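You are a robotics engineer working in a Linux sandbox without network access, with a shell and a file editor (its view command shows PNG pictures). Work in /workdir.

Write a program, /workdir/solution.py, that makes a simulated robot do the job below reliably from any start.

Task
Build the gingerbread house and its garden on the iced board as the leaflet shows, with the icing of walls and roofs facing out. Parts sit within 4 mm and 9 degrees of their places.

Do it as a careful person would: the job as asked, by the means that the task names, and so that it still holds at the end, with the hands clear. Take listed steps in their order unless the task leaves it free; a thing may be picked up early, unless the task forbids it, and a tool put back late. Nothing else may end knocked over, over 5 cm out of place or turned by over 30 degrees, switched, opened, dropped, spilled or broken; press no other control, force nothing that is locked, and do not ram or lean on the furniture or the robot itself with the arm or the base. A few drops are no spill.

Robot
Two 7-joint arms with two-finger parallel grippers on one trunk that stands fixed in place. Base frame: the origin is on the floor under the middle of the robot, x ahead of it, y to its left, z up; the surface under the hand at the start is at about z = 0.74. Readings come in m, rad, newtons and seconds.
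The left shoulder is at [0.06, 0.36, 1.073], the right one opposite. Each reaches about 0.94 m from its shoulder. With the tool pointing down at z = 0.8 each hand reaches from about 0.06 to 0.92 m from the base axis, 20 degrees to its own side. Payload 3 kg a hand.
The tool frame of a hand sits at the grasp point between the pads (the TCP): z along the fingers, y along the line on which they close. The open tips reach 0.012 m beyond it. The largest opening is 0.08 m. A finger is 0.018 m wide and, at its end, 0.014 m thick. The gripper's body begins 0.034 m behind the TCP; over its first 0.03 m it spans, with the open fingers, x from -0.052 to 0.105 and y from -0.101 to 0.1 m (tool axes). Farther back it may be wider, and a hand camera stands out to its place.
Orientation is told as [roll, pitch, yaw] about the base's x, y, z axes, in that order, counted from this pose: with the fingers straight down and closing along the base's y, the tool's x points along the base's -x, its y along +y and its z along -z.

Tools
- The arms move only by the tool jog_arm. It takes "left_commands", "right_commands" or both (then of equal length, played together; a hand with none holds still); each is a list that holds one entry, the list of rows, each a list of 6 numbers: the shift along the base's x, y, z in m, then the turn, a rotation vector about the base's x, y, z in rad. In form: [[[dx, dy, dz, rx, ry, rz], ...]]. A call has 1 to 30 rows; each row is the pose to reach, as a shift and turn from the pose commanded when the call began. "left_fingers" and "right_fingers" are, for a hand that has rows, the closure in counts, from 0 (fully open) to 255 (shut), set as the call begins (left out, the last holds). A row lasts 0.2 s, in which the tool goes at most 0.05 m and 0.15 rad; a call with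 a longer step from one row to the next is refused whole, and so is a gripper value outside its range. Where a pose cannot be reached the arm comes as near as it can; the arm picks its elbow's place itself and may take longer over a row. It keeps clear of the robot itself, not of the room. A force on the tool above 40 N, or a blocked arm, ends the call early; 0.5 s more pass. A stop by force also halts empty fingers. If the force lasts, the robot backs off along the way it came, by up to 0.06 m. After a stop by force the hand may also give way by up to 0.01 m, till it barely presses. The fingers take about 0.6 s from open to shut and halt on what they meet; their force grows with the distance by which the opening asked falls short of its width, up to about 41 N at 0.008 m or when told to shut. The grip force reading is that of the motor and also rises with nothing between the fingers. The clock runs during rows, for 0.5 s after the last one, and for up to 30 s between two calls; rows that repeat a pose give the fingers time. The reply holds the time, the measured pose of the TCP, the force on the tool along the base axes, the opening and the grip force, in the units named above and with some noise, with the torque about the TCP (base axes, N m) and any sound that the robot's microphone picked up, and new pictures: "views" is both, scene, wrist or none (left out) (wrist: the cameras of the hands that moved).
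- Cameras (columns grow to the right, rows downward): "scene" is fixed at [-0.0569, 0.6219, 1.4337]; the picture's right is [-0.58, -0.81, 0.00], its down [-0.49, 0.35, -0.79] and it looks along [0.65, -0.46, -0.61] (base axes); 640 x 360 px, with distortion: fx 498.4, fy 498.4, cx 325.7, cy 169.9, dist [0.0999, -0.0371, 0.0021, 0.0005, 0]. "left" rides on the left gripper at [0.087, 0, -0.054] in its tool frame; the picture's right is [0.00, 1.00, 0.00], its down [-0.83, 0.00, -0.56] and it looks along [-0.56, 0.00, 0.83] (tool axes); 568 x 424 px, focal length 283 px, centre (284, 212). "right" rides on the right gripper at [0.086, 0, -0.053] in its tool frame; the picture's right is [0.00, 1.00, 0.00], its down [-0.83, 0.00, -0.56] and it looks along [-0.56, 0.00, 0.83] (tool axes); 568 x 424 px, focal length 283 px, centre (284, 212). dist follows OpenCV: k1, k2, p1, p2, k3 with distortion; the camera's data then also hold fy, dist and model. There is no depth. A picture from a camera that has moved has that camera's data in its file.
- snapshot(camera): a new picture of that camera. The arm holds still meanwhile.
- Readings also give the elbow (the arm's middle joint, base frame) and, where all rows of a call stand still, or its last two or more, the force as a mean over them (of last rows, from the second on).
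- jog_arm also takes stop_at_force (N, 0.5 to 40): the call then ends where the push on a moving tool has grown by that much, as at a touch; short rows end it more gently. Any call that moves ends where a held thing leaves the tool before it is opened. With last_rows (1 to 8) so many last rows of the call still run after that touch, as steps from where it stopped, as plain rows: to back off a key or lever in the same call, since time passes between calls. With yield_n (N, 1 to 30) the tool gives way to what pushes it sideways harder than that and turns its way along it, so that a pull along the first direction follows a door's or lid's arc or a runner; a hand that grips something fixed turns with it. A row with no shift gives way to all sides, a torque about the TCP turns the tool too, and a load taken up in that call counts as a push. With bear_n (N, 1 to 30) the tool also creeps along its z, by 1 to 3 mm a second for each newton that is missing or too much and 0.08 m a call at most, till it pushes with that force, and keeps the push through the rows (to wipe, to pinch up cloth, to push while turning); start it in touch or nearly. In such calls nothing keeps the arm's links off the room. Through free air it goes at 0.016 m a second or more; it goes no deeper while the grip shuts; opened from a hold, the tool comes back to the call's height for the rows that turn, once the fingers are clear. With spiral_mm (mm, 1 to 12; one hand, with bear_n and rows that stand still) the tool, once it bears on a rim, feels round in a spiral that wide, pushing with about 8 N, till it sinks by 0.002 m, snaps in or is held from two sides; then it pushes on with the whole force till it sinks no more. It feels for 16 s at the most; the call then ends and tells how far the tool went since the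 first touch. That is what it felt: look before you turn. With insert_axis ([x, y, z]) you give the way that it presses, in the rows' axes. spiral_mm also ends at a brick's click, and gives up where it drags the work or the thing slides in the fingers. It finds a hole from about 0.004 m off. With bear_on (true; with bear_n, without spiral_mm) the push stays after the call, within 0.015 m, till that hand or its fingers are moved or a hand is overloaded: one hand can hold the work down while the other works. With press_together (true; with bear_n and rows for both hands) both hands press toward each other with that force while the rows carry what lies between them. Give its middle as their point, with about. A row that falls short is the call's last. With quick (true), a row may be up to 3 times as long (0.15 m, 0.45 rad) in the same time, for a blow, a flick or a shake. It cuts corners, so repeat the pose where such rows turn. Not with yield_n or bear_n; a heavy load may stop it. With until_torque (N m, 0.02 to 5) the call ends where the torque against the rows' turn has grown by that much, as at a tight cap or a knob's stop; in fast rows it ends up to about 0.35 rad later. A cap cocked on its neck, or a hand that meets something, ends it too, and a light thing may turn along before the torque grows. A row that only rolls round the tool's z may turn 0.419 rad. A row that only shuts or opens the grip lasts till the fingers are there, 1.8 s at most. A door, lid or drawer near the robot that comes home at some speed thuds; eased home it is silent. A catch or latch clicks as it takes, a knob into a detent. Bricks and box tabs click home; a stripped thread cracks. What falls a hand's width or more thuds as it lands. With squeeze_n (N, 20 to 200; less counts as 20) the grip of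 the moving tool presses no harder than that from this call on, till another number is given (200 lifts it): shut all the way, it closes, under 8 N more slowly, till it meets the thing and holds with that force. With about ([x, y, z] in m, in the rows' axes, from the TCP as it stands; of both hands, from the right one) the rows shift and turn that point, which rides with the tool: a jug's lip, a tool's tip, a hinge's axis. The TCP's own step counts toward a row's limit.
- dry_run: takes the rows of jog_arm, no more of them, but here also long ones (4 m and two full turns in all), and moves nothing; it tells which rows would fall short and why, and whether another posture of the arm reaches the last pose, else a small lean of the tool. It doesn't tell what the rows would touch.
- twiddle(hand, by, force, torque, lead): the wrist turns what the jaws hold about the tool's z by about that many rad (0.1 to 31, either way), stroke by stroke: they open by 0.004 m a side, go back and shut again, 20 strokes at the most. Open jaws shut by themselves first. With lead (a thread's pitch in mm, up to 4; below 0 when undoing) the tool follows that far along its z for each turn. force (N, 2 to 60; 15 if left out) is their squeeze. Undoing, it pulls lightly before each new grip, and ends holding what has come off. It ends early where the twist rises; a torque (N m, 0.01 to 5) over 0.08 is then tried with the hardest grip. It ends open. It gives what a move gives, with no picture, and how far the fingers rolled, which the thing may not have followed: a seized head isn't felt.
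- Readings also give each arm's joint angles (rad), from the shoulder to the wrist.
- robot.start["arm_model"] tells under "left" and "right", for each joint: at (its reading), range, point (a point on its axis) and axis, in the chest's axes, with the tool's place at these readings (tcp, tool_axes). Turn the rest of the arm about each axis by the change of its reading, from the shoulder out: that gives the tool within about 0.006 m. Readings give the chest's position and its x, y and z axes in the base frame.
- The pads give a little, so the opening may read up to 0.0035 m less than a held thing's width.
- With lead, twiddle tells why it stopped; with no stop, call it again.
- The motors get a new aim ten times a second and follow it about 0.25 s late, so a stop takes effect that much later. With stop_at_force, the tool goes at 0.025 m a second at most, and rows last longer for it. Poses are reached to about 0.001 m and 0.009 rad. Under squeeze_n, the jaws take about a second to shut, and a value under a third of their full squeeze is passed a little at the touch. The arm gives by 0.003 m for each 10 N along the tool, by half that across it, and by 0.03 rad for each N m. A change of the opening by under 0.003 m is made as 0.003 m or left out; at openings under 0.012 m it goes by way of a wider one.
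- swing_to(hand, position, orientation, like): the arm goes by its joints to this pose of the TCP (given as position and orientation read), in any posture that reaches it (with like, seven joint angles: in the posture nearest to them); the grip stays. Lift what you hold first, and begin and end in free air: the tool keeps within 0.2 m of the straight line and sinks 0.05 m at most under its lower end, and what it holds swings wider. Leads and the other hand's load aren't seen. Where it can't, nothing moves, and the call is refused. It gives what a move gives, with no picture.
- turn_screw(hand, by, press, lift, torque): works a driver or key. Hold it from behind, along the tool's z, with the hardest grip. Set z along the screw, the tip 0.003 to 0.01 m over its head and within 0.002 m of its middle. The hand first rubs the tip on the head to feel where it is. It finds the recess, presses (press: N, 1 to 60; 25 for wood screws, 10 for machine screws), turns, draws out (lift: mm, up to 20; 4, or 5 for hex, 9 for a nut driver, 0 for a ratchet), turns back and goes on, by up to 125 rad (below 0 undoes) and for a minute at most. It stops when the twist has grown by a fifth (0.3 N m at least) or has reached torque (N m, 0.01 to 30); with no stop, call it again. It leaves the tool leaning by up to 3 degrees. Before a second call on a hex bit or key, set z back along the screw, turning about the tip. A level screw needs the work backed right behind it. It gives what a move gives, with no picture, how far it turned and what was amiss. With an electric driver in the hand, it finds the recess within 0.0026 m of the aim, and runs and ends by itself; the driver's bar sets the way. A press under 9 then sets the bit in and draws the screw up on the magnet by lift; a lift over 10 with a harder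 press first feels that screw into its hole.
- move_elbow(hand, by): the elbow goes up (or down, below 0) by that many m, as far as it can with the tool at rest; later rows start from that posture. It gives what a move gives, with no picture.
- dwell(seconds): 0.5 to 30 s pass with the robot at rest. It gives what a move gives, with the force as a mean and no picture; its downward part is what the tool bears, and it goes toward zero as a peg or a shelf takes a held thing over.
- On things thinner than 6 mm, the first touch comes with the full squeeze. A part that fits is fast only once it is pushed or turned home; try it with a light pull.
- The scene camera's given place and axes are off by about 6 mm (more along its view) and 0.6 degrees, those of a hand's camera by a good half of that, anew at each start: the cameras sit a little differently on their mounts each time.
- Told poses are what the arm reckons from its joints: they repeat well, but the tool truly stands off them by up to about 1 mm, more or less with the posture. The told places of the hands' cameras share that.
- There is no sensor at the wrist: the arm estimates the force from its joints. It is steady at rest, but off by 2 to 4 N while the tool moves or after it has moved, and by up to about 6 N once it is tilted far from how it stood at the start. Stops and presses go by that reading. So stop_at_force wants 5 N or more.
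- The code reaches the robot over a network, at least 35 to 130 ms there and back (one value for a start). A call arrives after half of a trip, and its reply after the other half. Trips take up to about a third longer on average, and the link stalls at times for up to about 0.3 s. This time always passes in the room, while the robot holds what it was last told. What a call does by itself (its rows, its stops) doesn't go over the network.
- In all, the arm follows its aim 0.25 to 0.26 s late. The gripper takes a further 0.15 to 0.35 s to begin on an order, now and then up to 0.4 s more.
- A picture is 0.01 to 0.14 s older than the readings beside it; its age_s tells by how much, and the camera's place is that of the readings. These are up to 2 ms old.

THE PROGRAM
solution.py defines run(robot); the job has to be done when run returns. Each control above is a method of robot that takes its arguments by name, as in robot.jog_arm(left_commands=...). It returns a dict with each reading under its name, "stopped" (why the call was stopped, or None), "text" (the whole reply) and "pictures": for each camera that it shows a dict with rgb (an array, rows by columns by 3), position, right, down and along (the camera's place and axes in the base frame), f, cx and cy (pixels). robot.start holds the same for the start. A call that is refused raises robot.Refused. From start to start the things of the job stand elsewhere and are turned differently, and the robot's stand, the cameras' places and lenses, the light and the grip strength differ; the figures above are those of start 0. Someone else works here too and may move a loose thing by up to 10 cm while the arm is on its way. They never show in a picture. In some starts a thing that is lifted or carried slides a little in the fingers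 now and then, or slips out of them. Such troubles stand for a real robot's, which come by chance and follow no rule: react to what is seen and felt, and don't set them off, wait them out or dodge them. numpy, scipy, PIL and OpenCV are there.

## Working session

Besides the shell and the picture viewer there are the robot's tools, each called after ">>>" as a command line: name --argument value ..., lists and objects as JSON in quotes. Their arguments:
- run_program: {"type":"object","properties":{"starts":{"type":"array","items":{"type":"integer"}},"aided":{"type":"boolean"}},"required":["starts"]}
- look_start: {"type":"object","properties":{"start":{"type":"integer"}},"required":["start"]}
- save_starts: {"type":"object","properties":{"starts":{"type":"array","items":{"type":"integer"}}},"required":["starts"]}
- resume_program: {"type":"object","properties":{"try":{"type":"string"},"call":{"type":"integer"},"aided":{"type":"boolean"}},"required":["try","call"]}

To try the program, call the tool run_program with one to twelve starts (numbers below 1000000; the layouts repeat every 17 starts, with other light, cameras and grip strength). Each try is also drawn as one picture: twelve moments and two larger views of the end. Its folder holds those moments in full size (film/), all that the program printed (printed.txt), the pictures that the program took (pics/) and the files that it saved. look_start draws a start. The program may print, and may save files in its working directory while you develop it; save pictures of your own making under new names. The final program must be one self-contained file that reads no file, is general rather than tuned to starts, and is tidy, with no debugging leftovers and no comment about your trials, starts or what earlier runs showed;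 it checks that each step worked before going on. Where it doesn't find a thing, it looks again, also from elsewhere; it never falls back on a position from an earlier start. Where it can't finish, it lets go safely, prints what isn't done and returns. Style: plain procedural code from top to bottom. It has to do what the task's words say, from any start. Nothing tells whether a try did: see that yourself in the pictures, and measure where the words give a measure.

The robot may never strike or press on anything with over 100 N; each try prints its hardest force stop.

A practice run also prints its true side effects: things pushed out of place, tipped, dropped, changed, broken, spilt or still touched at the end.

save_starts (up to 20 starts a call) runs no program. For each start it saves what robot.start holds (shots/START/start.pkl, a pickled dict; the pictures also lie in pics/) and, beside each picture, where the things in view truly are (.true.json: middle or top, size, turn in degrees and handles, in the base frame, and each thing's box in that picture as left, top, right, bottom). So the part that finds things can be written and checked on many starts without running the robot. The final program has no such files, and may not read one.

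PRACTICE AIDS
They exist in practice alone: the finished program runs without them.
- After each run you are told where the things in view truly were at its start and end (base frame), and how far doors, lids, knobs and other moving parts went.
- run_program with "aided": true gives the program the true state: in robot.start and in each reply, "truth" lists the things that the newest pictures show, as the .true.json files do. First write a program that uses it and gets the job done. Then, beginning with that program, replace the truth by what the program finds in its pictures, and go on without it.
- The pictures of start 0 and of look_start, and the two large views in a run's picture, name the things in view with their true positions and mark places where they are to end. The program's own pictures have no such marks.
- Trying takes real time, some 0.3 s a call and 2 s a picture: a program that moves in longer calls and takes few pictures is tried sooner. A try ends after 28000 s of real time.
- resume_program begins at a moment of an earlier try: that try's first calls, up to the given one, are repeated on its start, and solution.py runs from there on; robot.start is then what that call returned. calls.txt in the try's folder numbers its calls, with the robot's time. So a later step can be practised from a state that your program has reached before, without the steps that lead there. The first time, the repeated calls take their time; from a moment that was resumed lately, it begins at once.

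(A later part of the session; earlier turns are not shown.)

```bash
cd /workdir && ls && wc -l src/*.py && cat src/a_geometry.py src/b_kit.py
```

```text
build.py
dev.py
found0.pkl
found14.pkl
found3.pkl
found7.pkl
found9.pkl
geo.py
lib0.py
m1.py
m2.py
m3.py
m4.py
o1
o2
pics
runs
shots
solution.py
src
start0
t1.py
t10.py
t2.py
t3.py
t4.py
t5.py
t6.py
t7.py
t8.py
t9.py
t_cal.py
t_col.py
tail_survey.py
tt.py
  257 src/a_geometry.py
  154 src/b_kit.py
  228 src/c_vision.py
  316 src/d_arm.py
  174 src/e_board.py
  232 src/f_search.py
  230 src/g_plan.py
    9 src/z_main.py
 1600 total
"""Builds the gingerbread house and its garden with two arms and their hand cameras.

The program keeps a model of the table top: every part is a set of prisms with a pose. Poses come from
fitting the parts' outlines to the pictures. Grips and paths are chosen in that model, for reach and
clearance, and every move of a part is checked in new pictures. A part that has fallen is looked for,
taken up as it lies and, where needed, passed from hand to hand.

Lengths are in metres, but the tables of shapes are in millimetres. A pose is a 4 x 4 matrix.
"""
from types import SimpleNamespace

import cv2
import numpy as np
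from scipy.spatial.transform import Rotation

MM = 0.001
DEG = np.pi / 180
HANDS = ("left", "right")
OTHER = {"left": "right", "right": "left"}
SIDE = {"left": 1, "right": -1}
UP = np.array([0.0, 0.0, 1.0])


class Trouble(Exception):
    """A step did not go as planned."""


# ---------------------------------------------------------------------------------------------------
# Poses
# ---------------------------------------------------------------------------------------------------

def frame(rotation=None, position=(0, 0, 0)):
    pose = np.eye(4)
    if rotation is not None:
        pose[:3, :3] = rotation
    pose[:3, 3] = position
    return pose


def shift(x=0.0, y=0.0, z=0.0):
    return frame(None, (x, y, z))


def turn(x=0.0, y=0.0, z=0.0):
    """The pose that turns by this rotation vector."""
    return frame(Rotation.from_rotvec([x, y, z]).as_matrix())


def inverse(pose):
    out = np.zeros_like(pose)
    out[..., :3, :3] = np.swapaxes(pose[..., :3, :3], -1, -2)
    out[..., :3, 3] = -np.einsum("...ji,...j->...i", pose[..., :3, :3], pose[..., :3, 3])
    out[..., 3, 3] = 1
    return out


def carry(pose, points):
    """Points given in the frame of the pose, in the frame that the pose is given in."""
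    return points @ pose[:3, :3].T + pose[:3, 3]


def unit(vectors):
    return vectors / np.maximum(np.linalg.norm(vectors, axis=-1, keepdims=True), 1e-12)


def shifted(poses, offset):
    """The poses, moved by an offset in the frame that they are given in."""
    out = np.array(poses)
    out[..., :3, 3] += offset
    return out


def rotation_vector(pose):
    return Rotation.from_matrix(pose[..., :3, :3]).as_rotvec()


def from_twist(twist):
    return frame(Rotation.from_rotvec(twist[3:]).as_matrix(), twist[:3])


def to_twist(pose):
    return np.r_[pose[:3, 3], rotation_vector(pose)]


def gap_between(a, b):
    """Distance and angle between two poses."""
    return np.linalg.norm(a[:3, 3] - b[:3, 3]), np.linalg.norm(rotation_vector(inverse(a) @ b))


# ---------------------------------------------------------------------------------------------------
# Solids and shapes
# ---------------------------------------------------------------------------------------------------

GRID = 0.25 * MM
LYING = turn(x=90 * DEG)          # places a prism so that its y runs upward


def rectangle(x0, x1, z0, z1):
    return [(x0, z0), (x1, z0), (x1, z1), (x0, z1)]


def polygon(radius, corners, x=0.0, z=0.0):
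    angles = (np.arange(corners) + 0.5) * 2 * np.pi / corners
    return list(zip(x + radius * np.cos(angles), z + radius * np.sin(angles)))


def mirrored(half):
    """A whole outline from its right half."""
    return half + [(-x, z) for x, z in half[::-1] if x != 0]


def prism(rings, y0, y1, colour="", place=np.eye(4), taper=1.0):
    """An outline in x and z (further rings are holes), drawn out from y0 to y1, where it is scaled by taper."""
    rings = [np.array(ring, float) * MM for ring in rings]
    for i, ring in enumerate(rings):
        following = np.roll(ring, -1, 0)
        if (np.sum(ring[:, 0] * following[:, 1] - ring[:, 1] * following[:, 0]) > 0) != (i == 0):
            rings[i] = ring[::-1]
    low, high = rings[0].min(0), rings[0].max(0)
    cell = max(GRID, (high - low).max() / 1200)
    corner = low - 16 * cell
    size = np.ceil((high - low) / cell).astype(int) + 33
    filled = np.zeros(size[::-1], np.uint8)
    cv2.fillPoly(filled, [np.round((ring - corner) / cell * 16).astype(np.int32) for ring in rings], 1, shift=4)
    field = cv2.distanceTransform(1 - filled, cv2.DIST_L2, 5) - cv2.distanceTransform(filled, cv2.DIST_L2, 5)
    return dict(rings=rings, place=place, taper=taper, colour=colour, corner=corner, cell=cell,
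                field=(field + filled) * cell,
                low=np.array([low[0], y0 * MM, low[1]]), high=np.array([high[0], y1 * MM, high[1]]))


def block(x0, x1, y0, y1, z0, z1, colour=""):
    return prism([rectangle(x0, x1, z0, z1)], y0, y1, colour)


def outline_distance(solid, points):
    """Signed distance of points in the prism's own frame from its outline, in x and z."""
    along = np.clip((points[..., 1] - solid["low"][1]) / (solid["high"][1] - solid["low"][1]), 0, 1)
    scale = 1 + (solid["taper"] - 1) * along
    cells = (points[..., ::2] / scale[..., None] - solid["corner"]) / solid["cell"]
    inside = np.clip(cells, 0, np.array(solid["field"].shape[::-1]) - 1)
    index = np.rint(inside).astype(int)
    beyond = np.hypot(cells[..., 0] - inside[..., 0], cells[..., 1] - inside[..., 1]) * solid["cell"]
    return (solid["field"][index[..., 1], index[..., 0]] + beyond) * scale


def distance_from(shape, pose, points):
    """Signed distance of points from a shape at a pose."""
    nearest = np.full(points.shape[:-1], np.inf)
    for solid in shape["solids"]:
        local = carry(inverse(pose @ solid["place"]), points)
        flat = outline_distance(solid, local)
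        deep = np.maximum(solid["low"][1] - local[..., 1], local[..., 1] - solid["high"][1])
        nearest = np.minimum(nearest, np.minimum(np.maximum(flat, deep), 0)
                             + np.hypot(np.maximum(flat, 0), np.maximum(deep, 0)))
    return nearest


def hides(shape, pose, eye, points, short=0.0):
    """Which points the shape hides from the eye. The last stretch of each ray, short long, is left out."""
    hidden = np.zeros(len(points), bool)
    for solid in shape["solids"]:
        to_local = inverse(pose @ solid["place"])
        start = carry(to_local, eye)
        rays = carry(to_local, points) - start
        rays[np.abs(rays) < 1e-9] = 1e-9
        a, b = (solid["low"] - start) / rays, (solid["high"] - start) / rays
        enter = np.maximum(np.minimum(a, b).max(1), 0)
        leave = np.minimum(np.maximum(a, b).min(1), 1 - short / np.linalg.norm(rays, axis=1))
        through = np.flatnonzero((enter < leave) & ~hidden)
        if len(through):
            steps = enter[through, None] + (leave - enter)[through, None] * np.linspace(0.01, 0.99, 28)
            probes = start + rays[through, None] * steps[..., None]
            hidden[through] = (outline_distance(solid, probes) < -0.1 * MM).any(1)
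    return hidden


def prism_edges(solid, spacing):
    """Points along a prism's edges, each with the edge's direction and the normals of its two faces."""
    rows = []
    axis = np.array([0.0, 1.0, 0.0])
    for ring in solid["rings"]:
        near = np.c_[ring[:, 0], np.full(len(ring), solid["low"][1]), ring[:, 1]]
        far = np.c_[ring[:, 0] * solid["taper"], np.full(len(ring), solid["high"][1]), ring[:, 1] * solid["taper"]]
        normals = unit(np.cross(far - near, np.roll(near, -1, 0) - near))
        for i in range(len(ring)):
            j = (i + 1) % len(ring)
            for a, b, other in ((near[i], near[j], -axis), (far[i], far[j], axis), (near[i], far[i], normals[i - 1])):
                count = max(1, round(np.linalg.norm(b - a) / spacing))
                points = a + (b - a) * ((np.arange(count) + 0.5) / count)[:, None]
                rest = np.r_[unit(b - a), normals[i], other, np.linalg.norm(b - a) / count]
                rows.append(np.c_[points, np.tile(rest, (count, 1))])
    rows = np.vstack(rows)
    rotation = solid["place"][:3, :3].T
    return np.c_[carry(solid["place"], rows[:, :3]), rows[:, 3:6] @ rotation, rows[:, 6:9] @ rotation,
                 rows[:, 9:12] @ rotation, rows[:, 12]]


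def prism_faces(solid):
    """A prism's faces, each as its rings of corners, its normal and its colour."""
    def lifted(ring, far):
        y, scale = (solid["high"][1], solid["taper"]) if far else (solid["low"][1], 1)
        return carry(solid["place"], np.c_[ring[:, 0] * scale, np.full(len(ring), y), ring[:, 1] * scale])

    axis = solid["place"][:3, 1]
    faces = [([lifted(ring, far) for ring in solid["rings"]], axis if far else -axis) for far in (False, True)]
    for ring in solid["rings"]:
        near, far = lifted(ring, False), lifted(ring, True)
        for i in range(len(ring)):
            quad = np.array([near[i - 1], far[i - 1], far[i], near[i]])
            faces.append(([quad], unit(np.cross(quad[1] - quad[0], quad[3] - quad[0]))))
    return [(rings, normal, solid["colour"]) for rings, normal in faces]


def face_points(face, spacing):
    """An even spread of points on a face, each with the face's normal and the area that it stands for."""
    rings, normal, _ = face
    across = unit(rings[0][1] - rings[0][0])
    axes = np.array([across, np.cross(normal, across)])
    flat = [((ring - rings[0][0]) @ axes.T).astype(np.float32) for ring in rings]
    low, size = flat[0].min(0), np.ptp(flat[0], axis=0)
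    counts = np.maximum(np.rint(size / spacing), 1)
    grid = np.stack(np.meshgrid(*[(np.arange(n) + 0.5) / n for n in counts]), -1).reshape(-1, 2) * size + low
    grid = grid[[sum(cv2.pointPolygonTest(ring, tuple(point), False) >= 0 for ring in flat) == 1 for point in grid]]
    return np.c_[rings[0][0] + grid @ axes, np.tile(np.r_[normal, np.prod(size / counts)], (len(grid), 1))]


def make_shape(solids, spacing=1.3 * MM, **extra):
    """A shape: its solids and faces, points on the edges and faces for fitting, and its skin for clearance."""
    edges = [prism_edges(solid, spacing) for solid in solids]
    faces = [face for solid in solids for face in prism_faces(solid)]
    spread = [face_points(face, 4 * spacing) for face in faces]
    corners = np.unique(np.vstack([rings[0] for rings, _, _ in faces]).round(6), axis=0)
    skin = np.vstack([corners, np.vstack(edges)[::3, :3], np.vstack(spread)[:, :3]])
    box = np.array([corners.min(0), corners.max(0)])
    return dict(solids=solids, faces=faces, corners=corners, skin=skin, box=box, middle=box.mean(0),
                radius=np.linalg.norm(corners - box.mean(0), axis=1).max(), edges=np.vstack(edges),
                edge_colours=np.repeat([solid["colour"] for solid in solids], [len(rows) for rows in edges]),
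                surface=np.vstack(spread),
                surface_colours=np.repeat([face[2] for face in faces], [len(rows) for rows in spread]), **extra)


def box_faces(box):
    """The faces of a box that is given by its lowest and highest corner."""
    faces = []
    for axis in range(3):
        for side in (0, 1):
            picks = np.roll([[side, 0, 0], [side, 0, 1], [side, 1, 1], [side, 1, 0]], axis, 1)
            faces.append(([box[picks, [0, 1, 2]]], np.eye(3)[axis] * (2 * side - 1), ""))
    return faces


def box_distance(boxes, points):
    """Signed distance of each point from the nearest of the boxes."""
    beyond = np.maximum(boxes[:, 0] - points[:, None], points[:, None] - boxes[:, 1])
    return (np.linalg.norm(np.maximum(beyond, 0), axis=2) + np.minimum(beyond.max(2), 0)).min(1)


# ---------------------------------------------------------------------------------------------------
# The kit. A plate's frame lies in the middle of its lower edge: x along it, z up, the icing toward -y.
# The board's frame lies in the middle of its iced top: x toward the house, y toward the tall fir.
# ---------------------------------------------------------------------------------------------------

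BOARD_HEIGHT = 22 * MM
SLOT_DEPTH = 8 * MM
HOUSE_X = 40
ABOUT_FACE = turn(z=np.pi)
DOOR_SLOT = shift(-27.1 * MM, 5 * MM) @ turn(z=35 * DEG)


def board_shape():
    def ring(points):
        return [(x, -y) for x, y in points]

    rounded = [(sx * (98 + 12 * np.cos(a)), sy * (133 + 12 * np.sin(a)))
               for sx, sy in ((1, 1), (-1, 1), (-1, -1), (1, -1))
               for a in np.linspace(0, np.pi / 2, 5)[::sx * sy]]
    door = carry(DOOR_SLOT, np.array([(x, y, 0) for x, y in rectangle(-13.5, 13.5, -4, 4)]) * MM)[:, :2] / MM
    holes = [ring(door)]
    for s in (1, -1):
        holes += [ring(rectangle(HOUSE_X - 59, HOUSE_X + 59, s * 29, s * 37)),
                  ring(rectangle(HOUSE_X - 4, HOUSE_X + 4, s * 92, s * 124)),
                  ring(rectangle(-94, -86, s * 55, s * 131)),
                  polygon(10.6, 8, -58, s * 30), polygon(10.6, 8, -92, s * 30)]
    return make_shape([prism([rounded] + holes, -8, 0, "white", LYING), block(-116, 116, -151, 151, -22, -8)], 2 * MM)


def across(*points):
    """Pinches from the left edge to the right edge at these points (x, z) of the right edge."""
    return [((-x, 0, z), (x, 0, z)) for x, z in points]


def both_sides(*pinches):
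    """Pinches in a plate's plane, each from a point (x, z) to another, and their mirror images."""
    return list({((s * x0, 0, z0), (s * x1, 0, z1)) for x0, z0, x1, z1 in pinches for s in (1, -1)})


def plate(half, pinches, colour="brown", holes=(), twins=()):
    """A plate. Pinches are pairs of points on its rim for the fingers, and twins are poses that serve as well."""
    return make_shape([prism([mirrored(half)] + list(holes), -3, 3, colour)], colour=colour, plate=True,
                      pinches=sorted(pinches), twins=[np.eye(4), *twins])


def arch(radius, z):
    return [(radius * np.sin(a), z + radius * np.cos(a)) for a in np.linspace(0, np.pi / 2, 5)]


def notch(x, z, depth):
    """An 8 mm notch at x in an edge at height z, with its bevelled mouth, walked toward +x."""
    mouth = z + 1.5 * np.sign(depth)
    return [(x - 5.5, z), (x - 4, mouth), (x - 4, z + depth), (x + 4, z + depth), (x + 4, mouth), (x + 5.5, z)]


def gable(foot, holes=(), pinches=()):
    upper = [(47, 0), (47, 41.5), (63.5, 57.8), (59.2, 62.1), (57.2, 61.8), (50.2, 57.3), (4.5, 103), (4, 101),
             (4, 93), (0, 93)]
    return plate(foot + notch(33, 0, 33.5) + upper, both_sides((45.5, -1.5, 59.2, 62.1), *pinches), holes=holes)


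def fir_tip(tiers, top, cut):
    return plate([(0, cut)] + notch(0, 0, cut)[3:] + [(15, 0)] + tiers + [top, (0, top[1])],
                 across(*tiers[1::2]), "green", twins=[ABOUT_FACE])


def fir_foot(tiers, prong, cut):
    raised = [(x, z + 8) for x, z in tiers]
    return plate([(0, 0), (15, 0)] + raised + [prong] + notch(0, prong[1], cut - prong[1])[:2:-1] + [(0, cut)],
                 across((15, 8), *raised[1::2]), "green", twins=[ABOUT_FACE])


def gumdrop(colour):
    return make_shape([prism([polygon(8.6, 20)], 0, 18, colour, LYING), prism([polygon(8.6, 20)], 18, 24.4, colour, LYING, 0.63)],
                      colour=colour, plate=False, pinches=across((8.6, 5), (8.6, 10), (8.6, 14)),
                      twins=[turn(z=angle * DEG) for angle in range(0, 360, 20)])


def roof():
    knob = [((11 * np.cos(a), -10, 31 + 11 * np.sin(a)), (-11 * np.cos(a), -10, 31 - 11 * np.sin(a)))
            for a in np.arange(0, 180, 30) * DEG]
    return make_shape([block(-62.5, 62.5, -3, 3, 0, 62, "brown"), prism([polygon(11, 20, 0, 31)], -17, -3, "white")],
                      colour="brown", plate=False, pinches=knob + both_sides((0, 0, 0, 62), (25, 0, 25, 62)),
                      twins=[np.eye(4), shift(z=62 * MM) @ turn(y=np.pi)])


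def chimney():
    body = prism([mirrored([(0, 9)] + notch(0, 0, 9)[3:] + [(13, 0), (13, 36), (0, 36)])], -11, 11, "brown")
    pinches = across((13, 10), (13, 22), (13.6, 32)) + [((0, -y, z), (0, y, z)) for y, z in ((11, 16), (11, 24), (11.6, 32))]
    return make_shape([body, block(-13.6, 13.6, -11.6, 11.6, 36, 39.7, "white")], colour="brown", plate=False,
                      pinches=pinches + [((0, 0, 0), (0, 0, 39.7))], twins=[np.eye(4), ABOUT_FACE])


TALL_TIERS = [(15, 14.5), (29, 14.5), (16, 38.5), (24, 38.5), (13, 62.5), (18.5, 62.5)]
SHORT_TIERS = [(15, 10.5), (25, 10.5), (14, 28), (20.7, 28), (11.5, 44.5), (16, 44.5)]
BOARD = board_shape()
LEAFLET = make_shape([block(-210, 210, 0, 3, 0, 297, "any")], 3 * MM)
LEAFLET_LEAN = turn(z=-90 * DEG) @ turn(x=-30 * DEG)
LEAFLET_BOUND = shift(0.13, 0, -BOARD_HEIGHT) @ LEAFLET_LEAN    # the leaflet stands no nearer to the board than this
UNSEEN_HEIGHT = 0.11                                            # nothing else on the table is taller than this
SHAPES = {
    "side wall": plate([(0, 0), (58, 0), (58, 74)] + notch(43, 74, -33.5)[::-1] + [(0, 74)],
                       both_sides((0, 0, 0, 74), (14, 0, 14, 74), (28, 0, 28, 74), (52, 0, 52, 74)),
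                       holes=[rectangle(8, 26, 32, 52.5), rectangle(-26, -8, 32, 52.5)]),
    "door gable": gable(arch(13, 30) + [(13, 0)], pinches=[(13, 18, 47, 18), (13, 8, 47, 8)]),
    "window gable": gable([(0, 0)], [polygon(10.3, 12, 0, 60)]),
    "door": plate([(0, 0), (12.5, 0)] + arch(12.5, 37.2)[::-1],
                  across((12.5, 10), (12.5, 20), (12.5, 32)) + both_sides((0, 0, 0, 49.7)), "red", twins=[ABOUT_FACE]),
    "roof": roof(),
    "ridge": plate([(0, 0)] + notch(43, 0, 8) + [(60, 0), (60, 38), (14.5, 38), (12.5, 33), (0, 33)],
                   both_sides((0, 0, 0, 33), (25, 0, 25, 38), (52, 0, 52, 38)), twins=[ABOUT_FACE]),
    "chimney": chimney(),
    "tall fir foot": fir_foot(TALL_TIERS, (8.5, 87), 43.5),
    "short fir foot": fir_foot(SHORT_TIERS, (8.5, 65), 33),
    "tall fir tip": fir_tip(TALL_TIERS, (2, 92), 37),
    "short fir tip": fir_tip(SHORT_TIERS, (2, 66), 26),
    "red gumdrop": gumdrop("red"),
    "yellow gumdrop": gumdrop("yellow"),
    "fence": plate([(0, 0), (37, 0), (37, 33), (30, 40), (23, 33), (23, 24), (17, 24), (17, 33), (10, 40), (3, 33),
                    (3, 24), (0, 24)], both_sides((10, 0, 10, 40), (30, 0, 30, 40)) + across((37, 12), (37, 24)),
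                   twins=[ABOUT_FACE]),
}


def step(name, kind, place, heading, rise, rests_on=(), lean=0):
    """A step of the leaflet: a part's place on the board, and from how high it has to come straight down."""
    pose = shift(*np.array(place) * MM) @ turn(z=heading * DEG) @ turn(x=lean * DEG)
    return dict(name=name, kind=kind, pose=pose, rise=rise * MM, rests_on=rests_on)


WALLS, GABLES = ("left wall", "right wall"), ("front gable", "rear gable")
STEPS = [
    step("left wall", "side wall", (HOUSE_X, 33, -8), 180, 8),
    step("right wall", "side wall", (HOUSE_X, -33, -8), 0, 8),
    step("rear gable", "window gable", (HOUSE_X + 43, 0, 0), 90, 66, WALLS),
    step("front gable", "door gable", (HOUSE_X - 43, 0, 0), -90, 66, WALLS),
    step("door", "door", (-27.1, 5, -8), 35, 8),
    step("left roof", "roof", (HOUSE_X, 52, 59.8), 180, 8, GABLES, -45),
    step("right roof", "roof", (HOUSE_X, -52, 59.8), 0, 8, GABLES, -45),
    step("ridge", "ridge", (HOUSE_X, 0, 85), 0, 21, GABLES),
    step("chimney", "chimney", (HOUSE_X, 0, 109), 90, 14, ("ridge",)),
    step("tall fir foot", "tall fir foot", (HOUSE_X, 108, -8), -90, 8),
    step("short fir foot", "short fir foot", (HOUSE_X, -108, -8), -90, 8),
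    step("tall fir tip", "tall fir tip", (HOUSE_X, 108, 0), 0, 79, ("tall fir foot",)),
    step("short fir tip", "short fir tip", (HOUSE_X, -108, 0), 0, 57, ("short fir foot",)),
    step("left red gumdrop", "red gumdrop", (-58, 30, -8), 0, 8),
    step("right red gumdrop", "red gumdrop", (-58, -30, -8), 0, 8),
    step("left yellow gumdrop", "yellow gumdrop", (-92, 30, -8), 0, 8),
    step("right yellow gumdrop", "yellow gumdrop", (-92, -30, -8), 0, 8),
    step("left fence", "fence", (-90, 93, -8), -90, 8),
    step("right fence", "fence", (-90, -93, -8), -90, 8),
]
```

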